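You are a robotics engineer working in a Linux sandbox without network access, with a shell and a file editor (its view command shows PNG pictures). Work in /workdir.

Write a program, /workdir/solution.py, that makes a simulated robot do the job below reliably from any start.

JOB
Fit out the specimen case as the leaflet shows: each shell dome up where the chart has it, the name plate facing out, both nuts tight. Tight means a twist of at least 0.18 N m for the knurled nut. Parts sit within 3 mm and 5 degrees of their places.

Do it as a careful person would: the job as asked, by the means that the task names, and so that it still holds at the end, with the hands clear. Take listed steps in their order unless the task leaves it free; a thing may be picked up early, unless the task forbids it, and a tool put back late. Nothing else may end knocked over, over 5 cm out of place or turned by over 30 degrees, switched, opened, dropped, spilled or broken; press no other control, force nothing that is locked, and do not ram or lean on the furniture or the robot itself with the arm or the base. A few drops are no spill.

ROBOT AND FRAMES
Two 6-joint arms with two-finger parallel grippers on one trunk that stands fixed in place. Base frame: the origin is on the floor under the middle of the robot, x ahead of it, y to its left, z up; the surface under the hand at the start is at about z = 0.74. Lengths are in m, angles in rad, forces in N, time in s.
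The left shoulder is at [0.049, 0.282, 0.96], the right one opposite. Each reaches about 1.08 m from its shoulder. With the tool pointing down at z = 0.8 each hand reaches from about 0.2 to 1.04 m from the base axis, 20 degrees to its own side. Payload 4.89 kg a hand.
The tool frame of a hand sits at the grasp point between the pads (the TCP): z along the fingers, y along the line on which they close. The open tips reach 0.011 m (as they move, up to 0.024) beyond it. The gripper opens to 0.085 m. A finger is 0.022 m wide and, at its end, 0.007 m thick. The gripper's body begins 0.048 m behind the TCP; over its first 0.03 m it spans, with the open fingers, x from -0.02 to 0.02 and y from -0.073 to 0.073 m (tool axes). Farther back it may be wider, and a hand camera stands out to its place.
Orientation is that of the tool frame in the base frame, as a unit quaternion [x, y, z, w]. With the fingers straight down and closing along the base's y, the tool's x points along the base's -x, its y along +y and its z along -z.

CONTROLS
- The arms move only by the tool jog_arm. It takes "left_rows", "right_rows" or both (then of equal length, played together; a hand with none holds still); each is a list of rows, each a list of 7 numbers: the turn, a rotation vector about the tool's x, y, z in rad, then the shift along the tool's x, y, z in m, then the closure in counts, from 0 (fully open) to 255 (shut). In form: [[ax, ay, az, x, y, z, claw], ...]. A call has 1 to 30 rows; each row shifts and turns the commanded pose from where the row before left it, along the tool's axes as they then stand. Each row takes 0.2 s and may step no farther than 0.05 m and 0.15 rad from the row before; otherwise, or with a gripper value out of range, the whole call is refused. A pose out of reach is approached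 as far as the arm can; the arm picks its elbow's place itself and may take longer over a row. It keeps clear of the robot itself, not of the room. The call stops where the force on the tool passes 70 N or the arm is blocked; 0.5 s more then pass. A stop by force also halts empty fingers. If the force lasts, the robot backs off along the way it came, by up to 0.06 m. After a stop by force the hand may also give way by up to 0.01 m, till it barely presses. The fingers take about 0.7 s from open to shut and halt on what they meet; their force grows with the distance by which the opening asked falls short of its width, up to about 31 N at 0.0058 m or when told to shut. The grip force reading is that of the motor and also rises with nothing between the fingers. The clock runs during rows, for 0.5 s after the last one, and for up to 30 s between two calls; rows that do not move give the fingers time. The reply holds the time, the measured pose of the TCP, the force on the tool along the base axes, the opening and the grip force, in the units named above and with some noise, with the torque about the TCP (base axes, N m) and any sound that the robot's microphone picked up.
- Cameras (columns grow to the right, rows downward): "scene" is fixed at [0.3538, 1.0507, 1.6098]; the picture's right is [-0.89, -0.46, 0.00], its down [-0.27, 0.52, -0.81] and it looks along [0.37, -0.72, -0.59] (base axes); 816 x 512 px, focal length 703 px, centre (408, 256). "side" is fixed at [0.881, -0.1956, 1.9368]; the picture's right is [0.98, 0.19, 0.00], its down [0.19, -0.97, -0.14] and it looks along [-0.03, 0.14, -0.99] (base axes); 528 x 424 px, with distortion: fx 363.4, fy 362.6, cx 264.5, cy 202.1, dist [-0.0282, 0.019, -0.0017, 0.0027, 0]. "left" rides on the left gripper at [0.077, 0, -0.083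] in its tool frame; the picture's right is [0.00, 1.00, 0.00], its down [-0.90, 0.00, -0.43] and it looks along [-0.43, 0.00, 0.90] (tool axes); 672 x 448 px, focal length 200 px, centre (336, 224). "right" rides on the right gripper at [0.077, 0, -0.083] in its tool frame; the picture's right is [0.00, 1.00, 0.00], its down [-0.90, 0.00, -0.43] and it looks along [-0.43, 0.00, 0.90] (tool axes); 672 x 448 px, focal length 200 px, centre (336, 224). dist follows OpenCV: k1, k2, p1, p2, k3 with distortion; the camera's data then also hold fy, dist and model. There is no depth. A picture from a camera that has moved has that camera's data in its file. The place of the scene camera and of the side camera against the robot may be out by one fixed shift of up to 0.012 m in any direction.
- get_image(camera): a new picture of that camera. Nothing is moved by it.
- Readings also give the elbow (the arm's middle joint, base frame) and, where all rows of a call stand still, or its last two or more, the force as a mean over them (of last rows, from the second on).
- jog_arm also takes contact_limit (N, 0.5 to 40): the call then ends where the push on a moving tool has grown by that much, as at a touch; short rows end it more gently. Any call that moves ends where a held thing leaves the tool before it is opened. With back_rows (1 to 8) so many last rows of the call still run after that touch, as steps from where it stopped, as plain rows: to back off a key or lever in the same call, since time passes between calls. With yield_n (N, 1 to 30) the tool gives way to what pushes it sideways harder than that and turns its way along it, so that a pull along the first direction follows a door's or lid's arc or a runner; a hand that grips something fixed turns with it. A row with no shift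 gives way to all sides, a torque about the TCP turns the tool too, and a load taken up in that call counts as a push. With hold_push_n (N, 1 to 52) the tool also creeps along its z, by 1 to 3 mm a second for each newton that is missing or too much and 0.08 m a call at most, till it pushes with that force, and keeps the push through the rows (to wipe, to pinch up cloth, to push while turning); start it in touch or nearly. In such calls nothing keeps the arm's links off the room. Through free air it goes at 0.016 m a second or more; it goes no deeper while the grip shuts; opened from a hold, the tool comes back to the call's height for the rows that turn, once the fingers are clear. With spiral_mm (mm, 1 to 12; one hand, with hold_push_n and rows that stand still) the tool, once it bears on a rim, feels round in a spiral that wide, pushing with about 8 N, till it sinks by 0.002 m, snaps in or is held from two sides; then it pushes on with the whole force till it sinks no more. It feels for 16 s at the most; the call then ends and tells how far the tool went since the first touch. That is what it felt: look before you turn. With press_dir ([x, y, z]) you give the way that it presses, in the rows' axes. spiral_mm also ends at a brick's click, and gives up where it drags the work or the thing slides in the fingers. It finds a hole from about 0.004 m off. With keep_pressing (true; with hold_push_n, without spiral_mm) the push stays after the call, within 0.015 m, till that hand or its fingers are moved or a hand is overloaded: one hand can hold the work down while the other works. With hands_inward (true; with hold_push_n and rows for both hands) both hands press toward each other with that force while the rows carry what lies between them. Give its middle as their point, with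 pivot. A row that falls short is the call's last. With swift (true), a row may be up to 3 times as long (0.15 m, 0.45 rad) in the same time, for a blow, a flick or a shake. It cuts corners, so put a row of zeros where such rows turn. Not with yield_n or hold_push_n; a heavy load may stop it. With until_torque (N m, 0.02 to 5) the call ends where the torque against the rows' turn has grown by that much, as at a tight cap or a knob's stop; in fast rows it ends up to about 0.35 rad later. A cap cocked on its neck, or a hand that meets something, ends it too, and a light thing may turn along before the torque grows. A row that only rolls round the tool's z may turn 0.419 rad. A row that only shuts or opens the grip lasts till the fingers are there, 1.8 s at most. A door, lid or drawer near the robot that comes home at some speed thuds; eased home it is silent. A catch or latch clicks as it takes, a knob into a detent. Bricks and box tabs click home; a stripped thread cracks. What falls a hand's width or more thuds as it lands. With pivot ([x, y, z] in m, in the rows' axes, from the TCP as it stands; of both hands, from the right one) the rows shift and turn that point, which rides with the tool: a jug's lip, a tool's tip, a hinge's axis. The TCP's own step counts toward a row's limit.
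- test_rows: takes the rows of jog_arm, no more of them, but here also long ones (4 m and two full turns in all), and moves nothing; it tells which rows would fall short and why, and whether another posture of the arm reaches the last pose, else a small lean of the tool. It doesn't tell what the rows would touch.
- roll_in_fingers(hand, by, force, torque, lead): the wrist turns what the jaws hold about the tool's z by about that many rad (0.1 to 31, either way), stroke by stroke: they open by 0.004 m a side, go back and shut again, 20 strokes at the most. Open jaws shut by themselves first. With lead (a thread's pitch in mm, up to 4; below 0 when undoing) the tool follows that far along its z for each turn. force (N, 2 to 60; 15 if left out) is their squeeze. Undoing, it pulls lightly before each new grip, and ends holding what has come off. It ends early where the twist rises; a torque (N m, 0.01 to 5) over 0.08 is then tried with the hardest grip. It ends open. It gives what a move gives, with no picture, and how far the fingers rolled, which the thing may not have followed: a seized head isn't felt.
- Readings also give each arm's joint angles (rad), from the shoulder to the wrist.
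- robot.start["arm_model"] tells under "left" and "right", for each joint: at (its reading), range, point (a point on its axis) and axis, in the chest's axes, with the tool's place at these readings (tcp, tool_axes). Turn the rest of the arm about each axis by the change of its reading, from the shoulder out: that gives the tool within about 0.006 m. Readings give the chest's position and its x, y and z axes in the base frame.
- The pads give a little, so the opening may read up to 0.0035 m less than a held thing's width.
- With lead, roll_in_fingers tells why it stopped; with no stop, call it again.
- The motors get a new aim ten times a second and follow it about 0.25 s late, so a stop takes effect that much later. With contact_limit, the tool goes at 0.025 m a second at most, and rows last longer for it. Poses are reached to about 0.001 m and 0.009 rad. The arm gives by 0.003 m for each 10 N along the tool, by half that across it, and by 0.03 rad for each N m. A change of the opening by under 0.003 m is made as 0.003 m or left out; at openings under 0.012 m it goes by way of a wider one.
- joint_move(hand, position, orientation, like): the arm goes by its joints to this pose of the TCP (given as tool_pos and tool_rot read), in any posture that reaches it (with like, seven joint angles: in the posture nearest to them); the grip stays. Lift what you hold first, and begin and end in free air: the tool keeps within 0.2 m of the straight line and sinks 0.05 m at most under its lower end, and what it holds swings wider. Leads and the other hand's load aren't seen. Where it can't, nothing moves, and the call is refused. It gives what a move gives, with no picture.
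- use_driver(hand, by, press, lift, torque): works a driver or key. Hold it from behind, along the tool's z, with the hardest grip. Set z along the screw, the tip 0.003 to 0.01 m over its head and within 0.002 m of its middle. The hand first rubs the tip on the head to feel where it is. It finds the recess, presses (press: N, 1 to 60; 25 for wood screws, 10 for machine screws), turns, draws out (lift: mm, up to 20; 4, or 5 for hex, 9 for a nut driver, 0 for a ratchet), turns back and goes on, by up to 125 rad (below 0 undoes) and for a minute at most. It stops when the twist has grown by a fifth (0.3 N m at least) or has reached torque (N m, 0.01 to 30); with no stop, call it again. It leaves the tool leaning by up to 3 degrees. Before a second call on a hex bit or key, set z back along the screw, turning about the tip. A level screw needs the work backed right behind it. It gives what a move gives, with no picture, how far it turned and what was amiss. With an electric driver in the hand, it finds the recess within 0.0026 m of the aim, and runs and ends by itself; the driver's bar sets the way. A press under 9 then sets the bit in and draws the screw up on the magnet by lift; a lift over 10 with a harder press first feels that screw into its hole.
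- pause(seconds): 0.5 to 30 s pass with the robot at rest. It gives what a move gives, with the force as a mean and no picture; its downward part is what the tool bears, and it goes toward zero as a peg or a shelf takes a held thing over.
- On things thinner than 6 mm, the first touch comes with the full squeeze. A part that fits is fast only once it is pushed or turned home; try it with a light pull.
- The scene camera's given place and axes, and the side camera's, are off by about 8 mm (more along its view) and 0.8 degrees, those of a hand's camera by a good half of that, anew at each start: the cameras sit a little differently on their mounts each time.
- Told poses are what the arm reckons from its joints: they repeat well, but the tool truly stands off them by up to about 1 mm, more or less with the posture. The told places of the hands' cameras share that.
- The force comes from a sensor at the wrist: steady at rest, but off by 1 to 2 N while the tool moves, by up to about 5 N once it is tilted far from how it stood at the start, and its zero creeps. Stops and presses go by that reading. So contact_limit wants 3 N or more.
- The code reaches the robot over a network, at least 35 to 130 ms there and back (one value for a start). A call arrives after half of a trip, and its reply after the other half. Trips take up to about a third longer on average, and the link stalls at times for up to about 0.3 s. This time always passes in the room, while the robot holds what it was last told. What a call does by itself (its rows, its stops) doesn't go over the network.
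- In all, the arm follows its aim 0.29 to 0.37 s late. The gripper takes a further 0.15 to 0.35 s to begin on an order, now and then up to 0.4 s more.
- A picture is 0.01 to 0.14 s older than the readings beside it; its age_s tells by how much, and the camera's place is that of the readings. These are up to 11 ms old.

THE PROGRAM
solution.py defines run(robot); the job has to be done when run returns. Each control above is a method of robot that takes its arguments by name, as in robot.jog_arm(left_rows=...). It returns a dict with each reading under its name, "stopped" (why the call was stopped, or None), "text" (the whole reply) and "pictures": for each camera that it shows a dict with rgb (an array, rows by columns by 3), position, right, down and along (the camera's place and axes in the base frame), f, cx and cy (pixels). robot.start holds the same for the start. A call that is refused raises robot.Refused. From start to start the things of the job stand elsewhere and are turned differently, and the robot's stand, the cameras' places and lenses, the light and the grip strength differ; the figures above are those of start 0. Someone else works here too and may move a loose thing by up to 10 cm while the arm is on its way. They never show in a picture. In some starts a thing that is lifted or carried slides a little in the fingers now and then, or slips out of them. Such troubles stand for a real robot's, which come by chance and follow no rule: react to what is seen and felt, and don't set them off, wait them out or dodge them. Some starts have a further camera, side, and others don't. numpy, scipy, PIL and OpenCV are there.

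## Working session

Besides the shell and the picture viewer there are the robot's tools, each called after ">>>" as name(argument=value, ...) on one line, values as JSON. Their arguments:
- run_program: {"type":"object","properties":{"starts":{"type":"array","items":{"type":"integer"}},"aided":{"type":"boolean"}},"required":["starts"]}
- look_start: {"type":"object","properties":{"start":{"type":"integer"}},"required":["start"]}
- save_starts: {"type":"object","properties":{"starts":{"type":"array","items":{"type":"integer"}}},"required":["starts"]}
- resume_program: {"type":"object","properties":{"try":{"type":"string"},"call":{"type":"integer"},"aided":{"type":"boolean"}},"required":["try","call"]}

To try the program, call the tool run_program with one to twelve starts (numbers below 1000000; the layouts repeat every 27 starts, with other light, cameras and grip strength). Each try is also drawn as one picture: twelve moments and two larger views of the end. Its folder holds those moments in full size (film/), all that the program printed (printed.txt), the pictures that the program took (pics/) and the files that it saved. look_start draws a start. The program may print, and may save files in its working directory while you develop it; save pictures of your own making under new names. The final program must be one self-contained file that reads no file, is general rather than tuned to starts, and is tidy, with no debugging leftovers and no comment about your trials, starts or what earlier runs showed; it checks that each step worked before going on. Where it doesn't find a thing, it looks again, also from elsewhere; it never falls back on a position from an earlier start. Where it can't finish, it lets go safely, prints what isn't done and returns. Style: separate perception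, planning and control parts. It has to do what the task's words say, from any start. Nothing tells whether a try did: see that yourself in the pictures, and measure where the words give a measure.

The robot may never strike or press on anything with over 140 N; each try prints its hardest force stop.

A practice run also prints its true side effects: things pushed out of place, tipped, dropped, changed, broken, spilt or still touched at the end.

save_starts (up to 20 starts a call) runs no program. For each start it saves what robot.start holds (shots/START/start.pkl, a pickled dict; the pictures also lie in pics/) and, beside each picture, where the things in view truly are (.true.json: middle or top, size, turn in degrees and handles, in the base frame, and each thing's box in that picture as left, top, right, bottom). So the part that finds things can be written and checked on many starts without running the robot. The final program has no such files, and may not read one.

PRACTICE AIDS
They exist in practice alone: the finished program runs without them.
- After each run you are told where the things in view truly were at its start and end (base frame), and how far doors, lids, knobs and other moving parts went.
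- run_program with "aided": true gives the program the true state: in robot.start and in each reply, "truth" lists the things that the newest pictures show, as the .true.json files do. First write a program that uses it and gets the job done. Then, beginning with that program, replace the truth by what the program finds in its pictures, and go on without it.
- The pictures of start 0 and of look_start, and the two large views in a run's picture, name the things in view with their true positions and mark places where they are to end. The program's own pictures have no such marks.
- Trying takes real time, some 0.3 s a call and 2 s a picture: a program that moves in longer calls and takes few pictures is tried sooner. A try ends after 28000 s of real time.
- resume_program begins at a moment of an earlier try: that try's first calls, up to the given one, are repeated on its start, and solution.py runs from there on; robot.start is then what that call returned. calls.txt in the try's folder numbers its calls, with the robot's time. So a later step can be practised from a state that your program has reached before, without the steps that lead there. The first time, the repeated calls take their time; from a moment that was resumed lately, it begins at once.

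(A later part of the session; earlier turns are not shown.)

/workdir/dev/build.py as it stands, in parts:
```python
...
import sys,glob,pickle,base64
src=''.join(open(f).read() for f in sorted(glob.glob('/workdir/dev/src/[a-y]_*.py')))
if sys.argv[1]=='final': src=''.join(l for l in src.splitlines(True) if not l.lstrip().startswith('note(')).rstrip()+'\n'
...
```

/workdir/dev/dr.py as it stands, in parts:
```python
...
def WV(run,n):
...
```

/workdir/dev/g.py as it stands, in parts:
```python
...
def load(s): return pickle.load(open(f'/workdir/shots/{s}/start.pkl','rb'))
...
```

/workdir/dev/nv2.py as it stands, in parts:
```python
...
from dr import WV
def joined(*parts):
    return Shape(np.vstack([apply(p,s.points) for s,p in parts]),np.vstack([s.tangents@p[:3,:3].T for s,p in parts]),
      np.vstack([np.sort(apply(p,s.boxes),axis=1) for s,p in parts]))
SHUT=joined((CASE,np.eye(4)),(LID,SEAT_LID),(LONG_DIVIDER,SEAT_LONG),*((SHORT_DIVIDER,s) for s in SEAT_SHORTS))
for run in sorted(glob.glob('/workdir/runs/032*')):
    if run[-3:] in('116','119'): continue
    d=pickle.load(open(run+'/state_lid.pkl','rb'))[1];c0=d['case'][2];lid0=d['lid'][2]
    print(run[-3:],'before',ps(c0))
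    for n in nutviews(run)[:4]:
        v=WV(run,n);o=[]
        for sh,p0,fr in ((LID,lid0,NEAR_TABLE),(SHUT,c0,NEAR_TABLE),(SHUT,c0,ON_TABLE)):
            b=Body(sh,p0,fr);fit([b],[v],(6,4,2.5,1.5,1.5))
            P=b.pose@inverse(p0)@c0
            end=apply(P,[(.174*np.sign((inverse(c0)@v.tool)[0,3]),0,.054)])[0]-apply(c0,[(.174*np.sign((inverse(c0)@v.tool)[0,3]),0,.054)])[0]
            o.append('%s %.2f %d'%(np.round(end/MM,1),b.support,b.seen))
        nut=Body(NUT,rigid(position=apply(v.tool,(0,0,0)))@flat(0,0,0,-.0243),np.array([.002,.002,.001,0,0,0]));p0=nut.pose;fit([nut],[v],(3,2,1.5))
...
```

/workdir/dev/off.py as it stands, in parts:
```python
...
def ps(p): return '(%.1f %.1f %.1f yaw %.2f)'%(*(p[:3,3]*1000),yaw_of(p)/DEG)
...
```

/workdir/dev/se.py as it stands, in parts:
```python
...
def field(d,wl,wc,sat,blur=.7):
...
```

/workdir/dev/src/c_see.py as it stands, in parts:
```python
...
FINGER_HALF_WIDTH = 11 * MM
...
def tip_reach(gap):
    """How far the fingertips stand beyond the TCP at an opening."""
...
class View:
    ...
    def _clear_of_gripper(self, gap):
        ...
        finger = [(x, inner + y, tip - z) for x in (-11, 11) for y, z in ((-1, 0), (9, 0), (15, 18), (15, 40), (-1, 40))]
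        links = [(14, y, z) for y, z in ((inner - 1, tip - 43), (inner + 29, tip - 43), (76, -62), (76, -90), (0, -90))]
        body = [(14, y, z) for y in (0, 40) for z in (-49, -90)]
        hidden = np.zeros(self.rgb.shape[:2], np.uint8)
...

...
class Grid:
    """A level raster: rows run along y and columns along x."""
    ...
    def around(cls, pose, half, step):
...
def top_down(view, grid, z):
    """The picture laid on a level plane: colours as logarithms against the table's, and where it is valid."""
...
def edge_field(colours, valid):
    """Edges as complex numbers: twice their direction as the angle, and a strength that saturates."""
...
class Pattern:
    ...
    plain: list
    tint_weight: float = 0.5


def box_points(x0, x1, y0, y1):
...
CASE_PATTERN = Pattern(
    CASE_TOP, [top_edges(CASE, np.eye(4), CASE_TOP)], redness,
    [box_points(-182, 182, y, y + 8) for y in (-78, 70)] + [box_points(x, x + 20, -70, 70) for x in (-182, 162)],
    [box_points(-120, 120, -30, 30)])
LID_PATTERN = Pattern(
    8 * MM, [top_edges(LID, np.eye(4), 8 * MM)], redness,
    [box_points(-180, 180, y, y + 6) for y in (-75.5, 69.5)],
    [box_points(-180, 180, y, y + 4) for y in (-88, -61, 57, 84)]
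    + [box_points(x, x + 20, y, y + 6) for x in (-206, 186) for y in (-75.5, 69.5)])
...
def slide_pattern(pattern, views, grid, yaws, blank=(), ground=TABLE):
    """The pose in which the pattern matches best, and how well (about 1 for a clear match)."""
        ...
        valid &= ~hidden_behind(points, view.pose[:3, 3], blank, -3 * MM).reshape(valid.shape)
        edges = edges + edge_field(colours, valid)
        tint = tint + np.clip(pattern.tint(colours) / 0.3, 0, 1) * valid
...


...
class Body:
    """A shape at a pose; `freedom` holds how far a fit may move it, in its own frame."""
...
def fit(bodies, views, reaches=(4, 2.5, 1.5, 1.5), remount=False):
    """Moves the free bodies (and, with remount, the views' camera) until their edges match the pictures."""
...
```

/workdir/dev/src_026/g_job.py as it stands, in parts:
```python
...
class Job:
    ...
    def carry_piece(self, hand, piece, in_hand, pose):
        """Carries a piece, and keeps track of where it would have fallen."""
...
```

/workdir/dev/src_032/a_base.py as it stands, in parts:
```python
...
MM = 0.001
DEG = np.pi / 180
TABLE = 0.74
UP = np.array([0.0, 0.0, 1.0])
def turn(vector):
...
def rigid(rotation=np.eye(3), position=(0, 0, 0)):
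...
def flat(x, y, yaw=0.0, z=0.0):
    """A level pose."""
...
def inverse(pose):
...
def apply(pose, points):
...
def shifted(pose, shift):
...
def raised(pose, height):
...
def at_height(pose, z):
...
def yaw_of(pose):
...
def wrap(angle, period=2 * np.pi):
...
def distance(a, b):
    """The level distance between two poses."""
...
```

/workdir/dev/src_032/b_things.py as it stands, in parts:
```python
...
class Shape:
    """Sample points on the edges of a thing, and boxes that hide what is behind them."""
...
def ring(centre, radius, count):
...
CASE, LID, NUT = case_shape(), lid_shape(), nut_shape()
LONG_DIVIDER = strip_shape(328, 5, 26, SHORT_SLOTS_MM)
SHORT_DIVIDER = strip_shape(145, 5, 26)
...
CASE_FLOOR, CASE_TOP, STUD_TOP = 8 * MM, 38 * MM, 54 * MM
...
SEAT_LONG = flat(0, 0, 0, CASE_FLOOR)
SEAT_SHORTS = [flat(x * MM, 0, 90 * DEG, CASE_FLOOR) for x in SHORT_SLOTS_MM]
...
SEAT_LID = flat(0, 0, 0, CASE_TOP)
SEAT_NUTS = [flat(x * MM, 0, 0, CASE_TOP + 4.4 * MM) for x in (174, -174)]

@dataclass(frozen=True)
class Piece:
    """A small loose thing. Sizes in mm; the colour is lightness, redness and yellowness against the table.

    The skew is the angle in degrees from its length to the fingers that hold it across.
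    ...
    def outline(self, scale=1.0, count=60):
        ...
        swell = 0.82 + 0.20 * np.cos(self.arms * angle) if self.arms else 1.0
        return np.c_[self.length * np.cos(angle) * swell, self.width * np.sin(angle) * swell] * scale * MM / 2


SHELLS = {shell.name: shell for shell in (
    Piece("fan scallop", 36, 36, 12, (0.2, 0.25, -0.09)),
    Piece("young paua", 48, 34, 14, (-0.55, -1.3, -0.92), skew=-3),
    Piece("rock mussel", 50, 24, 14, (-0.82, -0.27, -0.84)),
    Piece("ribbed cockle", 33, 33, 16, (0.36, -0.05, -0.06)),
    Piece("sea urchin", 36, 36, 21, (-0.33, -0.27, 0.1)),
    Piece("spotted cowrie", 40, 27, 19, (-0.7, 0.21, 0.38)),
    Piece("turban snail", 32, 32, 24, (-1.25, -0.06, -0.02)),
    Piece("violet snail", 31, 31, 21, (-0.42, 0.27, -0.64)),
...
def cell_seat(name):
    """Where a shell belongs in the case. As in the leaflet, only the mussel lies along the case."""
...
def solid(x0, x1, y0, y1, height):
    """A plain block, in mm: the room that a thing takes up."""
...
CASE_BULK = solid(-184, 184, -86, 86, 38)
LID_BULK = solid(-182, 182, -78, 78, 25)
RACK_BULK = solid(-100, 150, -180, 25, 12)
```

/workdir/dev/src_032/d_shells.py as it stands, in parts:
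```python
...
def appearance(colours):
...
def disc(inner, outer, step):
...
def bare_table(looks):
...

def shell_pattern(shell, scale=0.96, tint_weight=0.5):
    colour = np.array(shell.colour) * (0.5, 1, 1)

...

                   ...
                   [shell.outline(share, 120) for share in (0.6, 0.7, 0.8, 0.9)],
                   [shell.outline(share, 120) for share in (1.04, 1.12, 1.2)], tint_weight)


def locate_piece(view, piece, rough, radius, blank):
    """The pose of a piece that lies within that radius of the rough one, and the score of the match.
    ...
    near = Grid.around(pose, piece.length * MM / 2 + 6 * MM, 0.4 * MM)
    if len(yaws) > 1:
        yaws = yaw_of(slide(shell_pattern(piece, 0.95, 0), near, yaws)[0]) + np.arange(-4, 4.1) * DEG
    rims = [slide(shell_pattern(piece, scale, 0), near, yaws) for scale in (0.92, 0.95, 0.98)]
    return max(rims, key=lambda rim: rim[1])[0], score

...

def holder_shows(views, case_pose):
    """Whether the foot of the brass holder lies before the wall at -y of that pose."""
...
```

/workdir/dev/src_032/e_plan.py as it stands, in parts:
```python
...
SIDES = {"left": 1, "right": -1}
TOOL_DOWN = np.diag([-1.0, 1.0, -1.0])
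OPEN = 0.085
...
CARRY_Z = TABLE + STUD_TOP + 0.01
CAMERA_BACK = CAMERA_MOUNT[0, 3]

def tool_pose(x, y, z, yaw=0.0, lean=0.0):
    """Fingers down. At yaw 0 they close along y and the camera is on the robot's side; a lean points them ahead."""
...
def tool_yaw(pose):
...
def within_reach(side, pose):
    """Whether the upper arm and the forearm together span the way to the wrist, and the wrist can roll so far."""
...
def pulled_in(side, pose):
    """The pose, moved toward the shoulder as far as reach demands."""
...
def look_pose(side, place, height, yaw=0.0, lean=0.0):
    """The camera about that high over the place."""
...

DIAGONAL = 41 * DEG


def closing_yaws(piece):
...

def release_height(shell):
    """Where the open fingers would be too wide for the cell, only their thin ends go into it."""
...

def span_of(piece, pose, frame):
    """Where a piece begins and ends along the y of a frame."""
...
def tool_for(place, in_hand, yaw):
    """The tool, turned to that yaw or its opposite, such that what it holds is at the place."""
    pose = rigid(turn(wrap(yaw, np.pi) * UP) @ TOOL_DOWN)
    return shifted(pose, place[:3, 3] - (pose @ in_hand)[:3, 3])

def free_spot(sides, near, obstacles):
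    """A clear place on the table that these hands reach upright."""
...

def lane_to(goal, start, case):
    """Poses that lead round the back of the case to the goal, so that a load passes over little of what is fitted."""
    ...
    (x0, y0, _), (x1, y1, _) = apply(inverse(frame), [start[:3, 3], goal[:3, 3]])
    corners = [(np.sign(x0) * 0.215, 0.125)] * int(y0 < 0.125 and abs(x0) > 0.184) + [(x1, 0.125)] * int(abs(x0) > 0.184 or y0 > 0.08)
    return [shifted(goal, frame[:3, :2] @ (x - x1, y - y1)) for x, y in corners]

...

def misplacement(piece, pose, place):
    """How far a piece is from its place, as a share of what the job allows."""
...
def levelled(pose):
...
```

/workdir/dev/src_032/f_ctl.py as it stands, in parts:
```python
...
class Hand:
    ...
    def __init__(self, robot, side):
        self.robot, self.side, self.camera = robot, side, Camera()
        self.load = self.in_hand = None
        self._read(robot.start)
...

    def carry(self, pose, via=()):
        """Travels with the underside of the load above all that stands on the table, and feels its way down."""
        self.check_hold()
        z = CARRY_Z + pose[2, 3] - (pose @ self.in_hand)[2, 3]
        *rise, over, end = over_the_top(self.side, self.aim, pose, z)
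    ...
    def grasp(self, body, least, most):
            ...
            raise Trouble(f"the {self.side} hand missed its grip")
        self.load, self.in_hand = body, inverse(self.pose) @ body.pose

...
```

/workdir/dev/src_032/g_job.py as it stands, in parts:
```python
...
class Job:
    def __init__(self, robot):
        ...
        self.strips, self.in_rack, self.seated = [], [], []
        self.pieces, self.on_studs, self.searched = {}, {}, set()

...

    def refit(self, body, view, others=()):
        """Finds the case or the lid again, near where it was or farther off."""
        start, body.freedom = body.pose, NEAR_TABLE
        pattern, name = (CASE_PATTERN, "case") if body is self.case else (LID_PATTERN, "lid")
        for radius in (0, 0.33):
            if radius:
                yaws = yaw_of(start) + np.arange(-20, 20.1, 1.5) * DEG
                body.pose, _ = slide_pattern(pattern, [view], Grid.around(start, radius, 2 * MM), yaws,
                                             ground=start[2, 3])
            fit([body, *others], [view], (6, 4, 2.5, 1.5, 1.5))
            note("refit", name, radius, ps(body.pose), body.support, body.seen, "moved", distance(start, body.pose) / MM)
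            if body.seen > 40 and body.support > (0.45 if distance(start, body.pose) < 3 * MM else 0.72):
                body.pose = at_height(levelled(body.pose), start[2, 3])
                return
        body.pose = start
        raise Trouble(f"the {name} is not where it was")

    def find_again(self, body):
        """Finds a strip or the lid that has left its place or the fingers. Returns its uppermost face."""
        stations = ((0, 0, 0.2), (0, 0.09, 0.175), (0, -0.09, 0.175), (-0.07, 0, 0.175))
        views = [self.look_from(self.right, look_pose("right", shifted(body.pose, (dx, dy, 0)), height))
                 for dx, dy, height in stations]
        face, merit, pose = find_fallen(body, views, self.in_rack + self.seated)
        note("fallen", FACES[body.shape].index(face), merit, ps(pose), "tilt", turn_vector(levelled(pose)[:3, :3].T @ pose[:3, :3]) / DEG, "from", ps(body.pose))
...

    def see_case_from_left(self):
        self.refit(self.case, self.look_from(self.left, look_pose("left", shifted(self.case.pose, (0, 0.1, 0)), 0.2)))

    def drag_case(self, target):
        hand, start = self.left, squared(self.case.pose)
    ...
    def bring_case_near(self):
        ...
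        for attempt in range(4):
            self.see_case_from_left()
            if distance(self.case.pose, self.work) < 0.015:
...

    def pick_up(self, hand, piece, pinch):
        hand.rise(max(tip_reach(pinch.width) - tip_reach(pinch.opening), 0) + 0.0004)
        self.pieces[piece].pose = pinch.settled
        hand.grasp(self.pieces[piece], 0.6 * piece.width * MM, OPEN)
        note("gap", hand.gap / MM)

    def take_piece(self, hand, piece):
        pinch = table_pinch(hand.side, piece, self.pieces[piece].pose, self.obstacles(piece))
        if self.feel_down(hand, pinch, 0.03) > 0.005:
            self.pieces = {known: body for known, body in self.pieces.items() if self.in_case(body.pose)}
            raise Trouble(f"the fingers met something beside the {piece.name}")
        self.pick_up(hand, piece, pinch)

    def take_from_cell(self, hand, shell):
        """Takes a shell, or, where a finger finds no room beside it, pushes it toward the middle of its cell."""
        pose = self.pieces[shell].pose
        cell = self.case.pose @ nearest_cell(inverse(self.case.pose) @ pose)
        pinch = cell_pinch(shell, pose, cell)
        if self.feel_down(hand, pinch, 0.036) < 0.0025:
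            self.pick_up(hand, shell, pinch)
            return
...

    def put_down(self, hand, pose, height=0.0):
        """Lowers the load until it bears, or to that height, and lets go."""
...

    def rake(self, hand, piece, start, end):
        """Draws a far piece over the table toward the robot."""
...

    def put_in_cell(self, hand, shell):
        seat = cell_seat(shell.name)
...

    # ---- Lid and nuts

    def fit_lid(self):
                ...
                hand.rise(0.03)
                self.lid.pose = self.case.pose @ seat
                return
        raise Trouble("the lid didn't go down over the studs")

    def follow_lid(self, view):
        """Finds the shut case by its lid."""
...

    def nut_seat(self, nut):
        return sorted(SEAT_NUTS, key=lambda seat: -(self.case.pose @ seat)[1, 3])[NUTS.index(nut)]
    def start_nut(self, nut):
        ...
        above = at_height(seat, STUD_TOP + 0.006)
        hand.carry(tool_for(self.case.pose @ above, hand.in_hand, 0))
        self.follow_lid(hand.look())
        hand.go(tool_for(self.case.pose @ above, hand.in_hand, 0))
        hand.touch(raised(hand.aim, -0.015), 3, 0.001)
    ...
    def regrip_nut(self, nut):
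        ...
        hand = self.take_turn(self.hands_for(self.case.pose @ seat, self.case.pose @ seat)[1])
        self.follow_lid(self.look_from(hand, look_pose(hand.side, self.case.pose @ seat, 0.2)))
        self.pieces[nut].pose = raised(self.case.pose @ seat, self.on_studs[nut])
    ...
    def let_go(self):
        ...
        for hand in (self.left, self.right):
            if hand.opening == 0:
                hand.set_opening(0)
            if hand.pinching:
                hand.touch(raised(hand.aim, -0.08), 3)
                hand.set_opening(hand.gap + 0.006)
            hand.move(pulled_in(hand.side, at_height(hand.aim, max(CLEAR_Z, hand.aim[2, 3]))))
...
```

```bash
cd /workdir/dev; cat > ed.py <<'E'
import glob
def sub(*pairs):
    """old,new,old,new... ; old may be (from,to). Finds the file by itself; reports and skips what fails."""
    for a,b in zip(pairs[::2],pairs[1::2]):
        key=a[0] if isinstance(a,tuple) else a
        hits=[(p,s) for p in glob.glob('/workdir/dev/src/*.py') for s in [open(p).read()] for _ in range(s.count(key))]
        if len(hits)!=1: print('SKIPPED',len(hits),repr(key[:90]));continue
        p,s=hits[0]
        if isinstance(a,tuple):
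            i=s.index(a[0]);j=s.find(a[1],i) if a[1] else len(s)
            if j<0: print('SKIPPED no end',a);continue
            s=s[:i]+b+s[j:]
        else: s=s.replace(a,b)
        open(p,'w').write(s)
E
cat > /tmp/p1.py <<'E'
import sys;sys.path.insert(0,'/workdir/dev')
from ed import sub
sub("((inner - 1, tip - 43), (inner + 29, tip - 43), (76, -62), (76, -90), (0, -90))","((inner, tip - 45), (inner + 28, tip - 45), (73, -63), (73, -90), (0, -90))",
 "for z in (-49, -90)]","for z in (-52, -90)]",
 "    tint_weight: float = 0.5\n","    tint_weight: float = 0.5\n    emphasis: np.ndarray = field(default_factory=lambda: np.eye(3))\n",
 "edges = edges + edge_field(colours, valid)","edges = edges + edge_field(colours @ pattern.emphasis.astype(np.float32), valid)",
 "for share in (1.04, 1.12, 1.2)], tint_weight)","for share in (1.04, 1.12, 1.2)], tint_weight, emphasis)",
 "def shell_pattern(shell, scale=0.96, tint_weight=0.5):\n","COLOUR_OVER_SHADE = appearance(np.eye(3)) * (0.35, 0.7, 0.7)\n\n\ndef shell_pattern(shell, scale=0.96, tint_weight=0.5, emphasis=np.eye(3)):\n",
 ("    if len(yaws) > 1:\n","    return max(rims"),'''    if len(yaws) > 1:
        yaws = yaw_of(slide(shell_pattern(piece, 0.96, 0, COLOUR_OVER_SHADE), near, yaws)[0]) + np.arange(-4, 4.1) * DEG
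    rims = [slide(shell_pattern(piece, scale, 0, COLOUR_OVER_SHADE), near, yaws) for scale in (0.92, 0.95, 0.98, 1.01)]
''','''

@dataclass(frozen=True)
class Piece:''','''

def joined(*parts):
    """One shape made of shapes at poses that are square to each other."""
    return Shape(np.vstack([apply(pose, shape.points) for shape, pose in parts]),
                 np.vstack([shape.tangents @ pose[:3, :3].T for shape, pose in parts]),
                 np.vstack([np.sort(apply(pose, shape.boxes), axis=1) for shape, pose in parts]))


SHUT_CASE = joined((CASE, np.eye(4)), (LID, SEAT_LID), (LONG_DIVIDER, SEAT_LONG),
                   *((SHORT_DIVIDER, seat) for seat in SEAT_SHORTS))


@dataclass(frozen=True)
class Piece:''',
 "LID_BULK = solid(-182, 182, -78, 78, 25)\n","LID_BULK = solid(-182, 182, -78, 78, 25)\nSTUD_BULK = solid(-13, 13, -13, 13, 54)\n",
 "* scale * MM / 2\n",'''* scale * MM / 2

    def dome(self):
        """Points all over a shell, whose outline shrinks toward the top."""
        return np.vstack([np.c_[self.outline(np.cos(angle), 30), np.full(30, self.height * MM * np.sin(angle))]
                          for angle in np.linspace(0, 85, 7) * DEG])

    def height_at(self, width):
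        """The height at which the dome is that wide."""
        return self.height * MM * np.sqrt(max(1 - (width / MM / self.width) ** 2, 0))
''',("def release_height(shell):","def span_of"),'',
 "DIAGONAL = 41 * DEG\n","DIAGONAL = 41 * DEG\nNARROW_GAP = 29.8 * MM\n",
 ("def free_spot(","def lane_to"),'''def free_spot(sides, near, obstacles, room):
    """A place on the table that these hands reach upright, with that much room round it if that can be."""
    points = Grid((0.67, -0.6), (0.9, 0.54), 0.01).points(TABLE).reshape(-1, 3)
    merit = np.minimum(clearance(points, obstacles), room) - 0.03 * np.linalg.norm(points - near[:3, 3], axis=1)
    return next(rigid(position=point) for point in points[np.argsort(-merit)]
                if all(reaches_upright(side, rigid(position=point + (0.02, 0, 0))) for side in sides))


MOST_LEAN, LAYING_LEAN = 45 * DEG, 72 * DEG


def turning_grip(shell, pose, obstacles):
    """The left tool on the rim of an overturned shell, leaning so that laying the hand over rights it; or None."""
    tilt = np.arccos(pose[2, 2])
    lean = np.clip(tilt - LAYING_LEAN - 20 * DEG, 0, MOST_LEAN)
    if tilt < 150 * DEG:
        yaws = wrap(np.arctan2(-pose[1, 2], -pose[0, 2]) + np.array([0, -15, 15]) * DEG)
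    else:
        yaws = sorted(wrap(yaw_of(pose) + np.r_[closing_yaws(shell), closing_yaws(shell) + np.pi]), key=abs)
    low = max(pose[2, 3] - TABLE - 8 * MM * np.cos(lean) - FINGER_HALF_WIDTH * np.sin(lean), 1.5 * MM)
    sweep = [(-0.18 * np.sin(lean), 0, 0), (-0.12 * np.sin(lean), 0, 0), (-0.02, 0.04, 0), (-0.02, -0.04, 0)]
    best, most = None, 0.015
    for yaw in yaws:
        frame = flat(*pose[:2, 3], yaw, TABLE)
        tool = frame @ grip_at(8 * MM * np.sin(lean), 0, low, 0, lean, shell.width * MM)
        room = min(clearance(apply(frame, sweep), obstacles).min(), 0.035)
        if room > most and all(within_reach("left", raised(tool, height)) for height in (0, 0.06)):
            best, most = tool, room
    return best


def laying_pose(near, obstacles):
    """The left tool laid over to its own side, camera up, with the fingertips on the table where there is room."""
    points = Grid((0.68, 0.3), (0.8, 0.52), 0.01).points(TABLE).reshape(-1, 3)
    room = np.min([clearance(points + (0, y, 0), obstacles) for y in np.arange(0, 0.3, 0.03)], axis=0)
    x, y, _ = points[np.argmax(np.minimum(room, 0.09) - 0.03 * np.linalg.norm(points - near[:3, 3], axis=1))]
    return grip_at(x, y, TABLE, 90 * DEG, -LAYING_LEAN, 0.03)


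''',
 ("    corners = [(np.sign(x0)","    return [shifted(goal"),'''    outside = abs(x0) > 0.184
    corners = [(np.sign(x0) * 0.245, 0.14)] * int(outside and y0 < 0.14) + [(x1, 0.14)] * int(outside or y0 > 0.08)
''',
 "def misplacement(",'''def low_way(side, poses, in_hand, obstacles):
    """A way over the poses along which a small load stays just above what it passes."""
    way = [pulled_in(side, at_height(pose, TABLE + 0.08)) for pose in way_through(poses, 0.02)]
    points = np.array([(pose @ in_hand)[:3, 3] for pose in way])
    tops = np.max([(body.pose[2, 3] + body.shape.boxes[0, 1, 2]) * (clearance(points, [body]) < 0.05)
                   for body in obstacles], axis=0).clip(TABLE + TALLEST_SHELL)
    ramps = (tops - np.linalg.norm(points[:, None, :2] - points[:, :2], axis=2)).max(axis=1)
    return [raised(pose, z + 0.008 - point[2]) for pose, z, point in zip(way, ramps, points)]


def misplacement(''',
 "CAMERA_BACK = ","TALLEST_SHELL = max(shell.height for shell in SHELLS.values()) * MM\nCAMERA_BACK = ",
 ("    def carry(self","        self.check_hold()\n        if np.linalg"),'''    def carry(self, end, way=None):
        """Takes the load along a way, or else above all that stands on the table, and feels its way down to the end."""
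        self.check_hold()
        z = CARRY_Z + end[2, 3] - (end @ self.in_hand)[2, 3]
        self.go(*(way or over_the_top(self.side, self.aim, end, z)[:-1]), step=0.02)
''',
 "self.load = self.in_hand = None","self.load = self.last_load = self.in_hand = None",
 "self.load, self.in_hand = body, inverse(self.pose) @ body.pose","self.load = self.last_load = body\n        self.in_hand = inverse(self.pose) @ body.pose",
 "self.pieces, self.on_studs, self.searched = {}, {}, set()","self.pieces, self.on_studs, self.searched, self.fallen = {}, {}, set(), set()",
 ("    def refit(self","    def find_again"),'''    def refit(self, body, view, others=()):
        """Finds the case or the lid again: near where it was, unless it clearly matches better farther off."""
        start, body.freedom, fits = body.pose, NEAR_TABLE, []
        pattern, name = (CASE_PATTERN, "case") if body is self.case else (LID_PATTERN, "lid")
        for wide in (False, True):
            if wide:
                yaws = yaw_of(start) + np.arange(-20, 20.1, 1.5) * DEG
                body.pose, _ = slide_pattern(pattern, [view], Grid.around(start, 0.33, 2 * MM), yaws, (), start[2, 3])
            fit([body, *others], [view], (6, 4, 2.5, 1.5, 1.5))
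            note("refit", name, wide, ps(body.pose), body.support, body.seen, "moved", distance(start, body.pose) / MM)
            if body.seen > 40 and body.support > (0.45 if distance(start, body.pose) < 3 * MM else 0.72):
                fits.append((body.support - 0.08 * wide, at_height(levelled(body.pose), start[2, 3])))
                if body.support > 0.78:
                    break
        body.pose = max(fits, key=lambda found: found[0])[1] if fits else start
        if not fits:
            raise Trouble(f"the {name} is not where it was")

    def see_case(self, hand):
        over = shifted(self.case.pose, (0, 0.1 * SIDES[hand.side], 0))
        self.refit(self.case, self.look_from(hand, look_pose(hand.side, over, 0.2)))

''',
 '''Returns its uppermost face."""\n''','''Returns its uppermost face."""\n        self.see_case(self.right)\n''',
 ("    def see_case_from_left","    def drag_case"),'',
 "self.see_case_from_left()","self.see_case(self.left)",
 ("    def pick_up(self","    def take_piece"),'''    def pick_up(self, hand, piece, pinch):
        """Shuts the fingers, which draw the piece to the middle between them."""
        hand.rise(max(tip_reach(pinch.width) - tip_reach(pinch.opening), 0) + 0.0004)
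        across = (pinch.tool[:3, 1] @ (hand.pose - pinch.tool)[:3, 3]) * pinch.tool[:3, 1]
        self.pieces[piece].pose = shifted(pinch.settled, across)
        hand.grasp(self.pieces[piece], 0.7 * piece.height * MM, OPEN)
        note("gap", hand.gap / MM)

    def grip_by_dome(self, hand, shell):
        """Moves the grip up the dome of a wide shell, until the fingers fit into its cell."""
        for _ in range(4):
            if abs(hand.gap - NARROW_GAP) < 0.8 * MM:
                return
            climb = shell.height_at(NARROW_GAP) - shell.height_at(hand.gap)
            hand.set_opening(shell.width * MM + 0.004)
            hand.rise(climb)
            hand.grasp(self.pieces[shell], shell.height * MM, OPEN)
            note("dome", climb / MM, hand.gap / MM)

''',
 ("    def put_down(self","    def rake("),'''    def carry_piece(self, hand, piece, end, via=()):
        studs = [Body(STUD_BULK, at_height(self.case.pose @ seat, TABLE)) for seat in SEAT_NUTS]
        way = low_way(hand.side, [hand.aim, *via, end], hand.in_hand, self.obstacles(piece) + studs + self.in_rack)
        hand.carry(end, way)

    def put_down(self, hand, pose, tight=False):
        """Lowers the load until it bears, and lets go. In a tight cell the fingers close in again above it."""
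        short = hand.touch(raised(pose, -0.004), 3)
        note("put", short / MM, hand.gap / MM)
        hand.check_hold()
        hand.set_opening(hand.gap + (0.0032 if tight else 0.0045))
        if tight:
            hand.rise(0.005)
            hand.set_opening(hand.gap - 0.0035)
        hand.rise(0.035, 0.01)

    def set_aside(self, hand, piece, other, room=0.06):
        """Puts the piece that a hand holds where the other hand, which may be the same, can take it upright."""
        start = hand.load.pose
        spot = free_spot({hand.side, other.side}, start, self.obstacles(piece), room)
        pose = shifted(hand.pose, spot[:3, 3] - start[:3, 3])
        self.carry_piece(hand, piece, raised(pose, 0.02))
        self.put_down(hand, pose)

''',
 ("    def put_in_cell(self","    # ---- Lid and nuts"),'''    def take_shell(self, hand, shell):
        (self.take_from_cell if self.in_case(self.pieces[shell].pose) else self.take_piece)(hand, shell)

    def inspect(self, shell):
        """Looks at a shell on the open table from several sides. Returns its pose with its tilt."""
        place = self.pieces[shell].pose
        views = [self.look_from(self.left, look_pose("left", shifted(place, (dx, dy, 0)), 0.165))
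                 for dx, dy in ((0, 0), (-0.02, 0.11), (-0.1, 0), (-0.02, -0.11))]
        pose = shell_attitude(views, shell, place)
        note("attitude", shell.name, ps(pose), "tilt", np.arccos(pose[2, 2]) / DEG, self.true(shell, pose))
        return pose

    def turn_over(self, shell, grip):
        """Takes a shell by its rim with a leaning hand, and lets it go with the hand laid over the other way."""
        hand = self.left
        hand.opening = shell.length * MM + 0.01
        hand.travel(raised(grip, 0.035))
        if hand.touch(grip, 3) > 5 * MM:
            raise Trouble(f"the hand met something beside the {shell.name}")
        hand.rise(0.001)
        hand.grasp(self.pieces[shell], 0.7 * shell.height * MM, OPEN)
        end = laying_pose(hand.pose, self.obstacles(shell))
        upright = [tool_pose(*pose[:2, 3], TABLE + 0.075, tool_yaw(pose)) for pose in (grip, end)]
        hand.carry(raised(end, 0.03), [raised(hand.aim, 0.03), *upright, raised(end, 0.045)])
        short = hand.touch(end, 3)
        note("laid", short / MM, hand.gap / MM)
        hand.check_hold()
        hand.set_opening(hand.gap + 0.02)
        hand.go(hand.aim @ flat(0.01, 0, 0, -0.04), raised(end, 0.06), raised(upright[1], 0.015), step=0.02)

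    def right_shell(self, shell):
        """Sees to it that a shell that fell lies dome up on the table."""
        for _ in range(10):
            hand, _ = self.fetch(shell, flat(0.7, 0.5))
            grip, obstacles = None, self.obstacles(shell)
            if hand is self.left and clearance(self.pieces[shell].pose[None, :3, 3], obstacles)[0] > 0.035:
                pose = self.inspect(shell)
                if pose[2, 2] > 0.5:
                    self.fallen.remove(shell)
                    return
                grip = turning_grip(shell, pose, obstacles)
            if grip is not None:
                self.turn_over(shell, grip)
                continue
            self.take_shell(hand, shell)
            if hand.load:
                self.set_aside(hand, shell, self.left, 0.15)
        raise Trouble(f"the {shell.name} could not be turned dome up")

    def tool_in_cell(self, hand, shell, slide):
        """The fingers open across an oblong shell; for a round one, along a diagonal or as they stand in the cell."""
        place, yaw = self.case.pose @ cell_seat(shell.name), tool_yaw(hand.aim)
        if shell.oblong:
            yaw += wrap(tool_yaw(hand.tool_at(place)) + shell.skew * DEG - yaw, np.pi)
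        elif not slide:
            diagonals = wrap(yaw_of(self.case.pose) + np.array([DIAGONAL, -DIAGONAL]), np.pi)
            yaw = diagonals[abs(diagonals - yaw).argmin()]
        return tool_for(place, hand.in_hand, yaw if abs(yaw) < 110 * DEG else wrap(yaw, np.pi))

    def put_in_cell(self, hand, shell):
        slide = distance(hand.load.pose, self.case.pose @ cell_seat(shell.name)) < 0.025
        if slide:
            hand.rise(0.001)
            hand.touch(at_height(self.tool_in_cell(hand, shell, slide), hand.aim[2, 3]), 4)
        else:
            above = CASE_TOP - CASE_FLOOR + 0.008
            over = raised(self.tool_in_cell(hand, shell, slide), above)
            self.carry_piece(hand, shell, over, lane_to(over, hand.aim, self.case.pose))
            self.refit(self.case, hand.look(), self.seated)
            hand.go(raised(self.tool_in_cell(hand, shell, slide), above - 0.004))
        self.put_down(hand, self.tool_in_cell(hand, shell, slide), too_wide(shell))

    def place_shell(self, shell, allowance):
        """The allowance is a share of the job's tolerance; it grows with each correction."""
        seat = cell_seat(shell.name)
        if shell in self.fallen:
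            self.right_shell(shell)
        for leniency in (0, 0, 0.1, 0.2, 0.4, 0.8):
            hand, putter = self.fetch(shell, self.case.pose @ seat)
            pose = self.pieces[shell].pose
            off = misplacement(shell, pose, self.case.pose @ seat)
            if off < allowance + leniency:
                if off > 1:
                    print(f"The {shell.name} lies a little off its place.")
                return
            self.take_shell(hand, shell)
            if not hand.load:
                continue
            if hand is putter and too_wide(shell) and not self.in_case(pose):
                self.grip_by_dome(hand, shell)
            if hand is putter and (not shell.oblong or hand.gap < min(shell.width * MM, NARROW_GAP) + 1.5 * MM):
                self.put_in_cell(hand, shell)
            else:
                self.set_aside(hand, shell, putter)
        raise Trouble(f"the {shell.name} didn't come to its place")

''',
 "def span_of(",'''def too_wide(shell):
    """Whether the fingers have no room beside the shell's rim in its cell."""
    return shell.oblong and shell.width * MM > NARROW_GAP


def span_of(''',
 "                self.lid.pose = self.case.pose @ seat\n","                self.lid.pose, self.case.shape = self.case.pose @ seat, SHUT_CASE\n",
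 ("    def follow_lid(","    def nut_seat"),'''    def follow_case(self, view):
        """Finds the shut case again, and its lid with it."""
        self.refit(self.case, view)
        self.lid.pose = squared(self.case.pose @ SEAT_LID)

''',
 '''        hand.carry(tool_for(self.case.pose @ above, hand.in_hand, 0))
        self.follow_lid(hand.look())
''','''        over = raised(tool_for(self.case.pose @ above, hand.in_hand, 0), 0.01)
        self.carry_piece(hand, nut, over, lane_to(over, hand.aim, self.case.pose))
        self.follow_case(hand.look())
''',
 "self.follow_lid(self.look_from","self.follow_case(self.look_from",
 '''            if hand.opening == 0:
                hand.set_opening(0)
''','''            if hand.opening == 0:
                self.fallen |= {piece for piece, body in self.pieces.items() if body is hand.last_load
                                and (body.pose - self.on_ground(body.pose))[2, 3] > 0.012}
                hand.set_opening(0)
''','''    """The tool, turned to that yaw or its opposite, such that what it holds is at the place."""
    pose = rigid(turn(wrap(yaw, np.pi) * UP) @ TOOL_DOWN)''','''    """The upright tool, turned to that yaw, such that what it holds is at the place."""
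    pose = rigid(turn(yaw * UP) @ TOOL_DOWN)''',
'''def holder_shows(''','''def touching_planes(view, shell, place):
    """Planes through the camera that touch a shell's silhouette all round: their outward normals and distances."""
    z, grid, eye = TABLE + shell.height * MM / 2, Grid.around(place, 0.045, 0.5 * MM), view.pose[:3, 3]
    colours, valid = top_down(view, grid, z)
    foreign = ~bare_table(appearance(cv2.GaussianBlur(colours, (0, 0), 1.5))) & valid
    labels, _ = ndimage.label(ndimage.binary_opening(ndimage.binary_fill_holes(foreign), disc(0, 3 * MM, grid.step)))
    near = np.linalg.norm(grid.points(z)[..., :2] - place[:2, 3], axis=2) < 0.015
    blob = grid.points(z)[labels == np.bincount(labels[near & (labels > 0)], minlength=2)[1:].argmax() + 1, :2]
    if not len(blob):
        return np.zeros((0, 4))
    outward = ring((0, 0, 0), 1, 24)[0][:, :2]
    planes = np.c_[outward, ((blob - eye[:2]) @ outward.T).max(axis=0) / (eye[2] - z)]
    planes /= np.linalg.norm(planes, axis=1, keepdims=True)
    return np.c_[planes, planes @ eye]


def shell_attitude(views, shell, place):
    """The pose in which a shell may rest on the table that best fills its silhouettes in the views."""
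    planes = np.vstack([touching_planes(view, shell, place) for view in views])
    normals, spins = planes[:, :3], np.arange(0, 180 if shell.oblong else 72 if shell.arms else 1, 12)
    angles = np.array(list(product(np.arange(0, 360, 12), (0, 105, 118, 130, 145, 160, 172), spins)))
    slopes, dome, best = np.c_[normals[:, :2], np.ones(len(planes))], shell.dome(), (np.inf, place)
    for rotation in Rotation.from_euler("ZYZ", angles, degrees=True).as_matrix():
        points = dome @ rotation.T
        z = TABLE - points[:, 2].min()
        gaps, trust = planes[:, 3] - (points @ normals.T).max(axis=0) - normals[:, 2] * z, np.ones(len(planes))
        for _ in range(4):
            solution = np.linalg.lstsq(slopes * trust[:, None], gaps * trust, rcond=None)[0]
            errors = np.hypot((gaps - slopes @ solution) / MM, 1)
            trust = 1 / errors
        if np.log(errors).mean() < best[0]:
            best = np.log(errors).mean(), rigid(rotation, (*solution[:2], z))
    return best[1]


def holder_shows(''')
E
python3 /tmp/p1.py; python3 build.py survey:left_camera,@x_flip.py; python3 - <<'E'
from off import *
s=SHELLS['young paua'];print(s.height_at(.0298),s.height_at(.0336))
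o=[Body(CASE_BULK,flat(.72,0,-np.pi/2,TABLE))]
e=laying_pose(flat(.7,.3,0,TABLE),o);print(np.round(e,3),within_reach('left',e),tool_yaw(e))
g=turning_grip(s,flat(.75,.35,1,TABLE)@rigid(turn((np.pi,0,0)),(0,0,.014)),o);print(np.round(g,3))
from dr import WV
run=glob.glob('/workdir/runs/032*111')[0];v=WV(run,196);S=SHELLS['cushion star'];p=flat(.8214,.3202,0,TABLE)
t=time.time();print(locate_piece(v,S,p,.02,[]));print(time.time()-t);print(np.round(shell_attitude([v],S,p),3),time.time()-t)
w=low_way('left',[tool_pose(.8,.35,.763),tool_pose(.86,.245,.8),tool_pose(.86,0,.8),tool_pose(.68,0,.8)],inverse(tool_pose(.8,.35,.763))@flat(.8,.35,0,TABLE),o);print([round((p[2,3]-.763)*1e3) for p in w])
E
```

```text
0.006740375683881543 0.0021411764705882505
[[-0.    -1.    -0.     0.7  ]
 [-0.309  0.    -0.951  0.322]
 [ 0.951  0.    -0.309  0.758]
 [ 0.     0.     0.     1.   ]] True 1.5707963267948963
[[-0.382 -0.841  0.382  0.744]
 [-0.595  0.54   0.595  0.341]
 [-0.707  0.    -0.707  0.765]
 [ 0.     0.     0.     1.   ]]
(array([[ 0.65605903, -0.75470958,  0.        ,  0.8216    ],
       [ 0.75470958,  0.65605903,  0.        ,  0.32      ],
       [ 0.        ,  0.        ,  1.        ,  0.74      ],
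       [ 0.        ,  0.        ,  0.        ,  1.        ]]), 0.8775779008865356)
0.3071737289428711
[[ 0.669 -0.743 -0.     0.822]
 [ 0.743  0.669  0.     0.32 ]
 [ 0.    -0.     1.     0.74 ]
 [ 0.     0.     0.     1.   ]] 0.4164702892303467
[32, 32, 32, 32, 32, 32, 32, 32, 32, 32, 32, 32, 32, 32, 32, 32, 32, 32, 32, 32, 32, 46, 46, 46, 46, 46, 46, 46, 46, 46]
```

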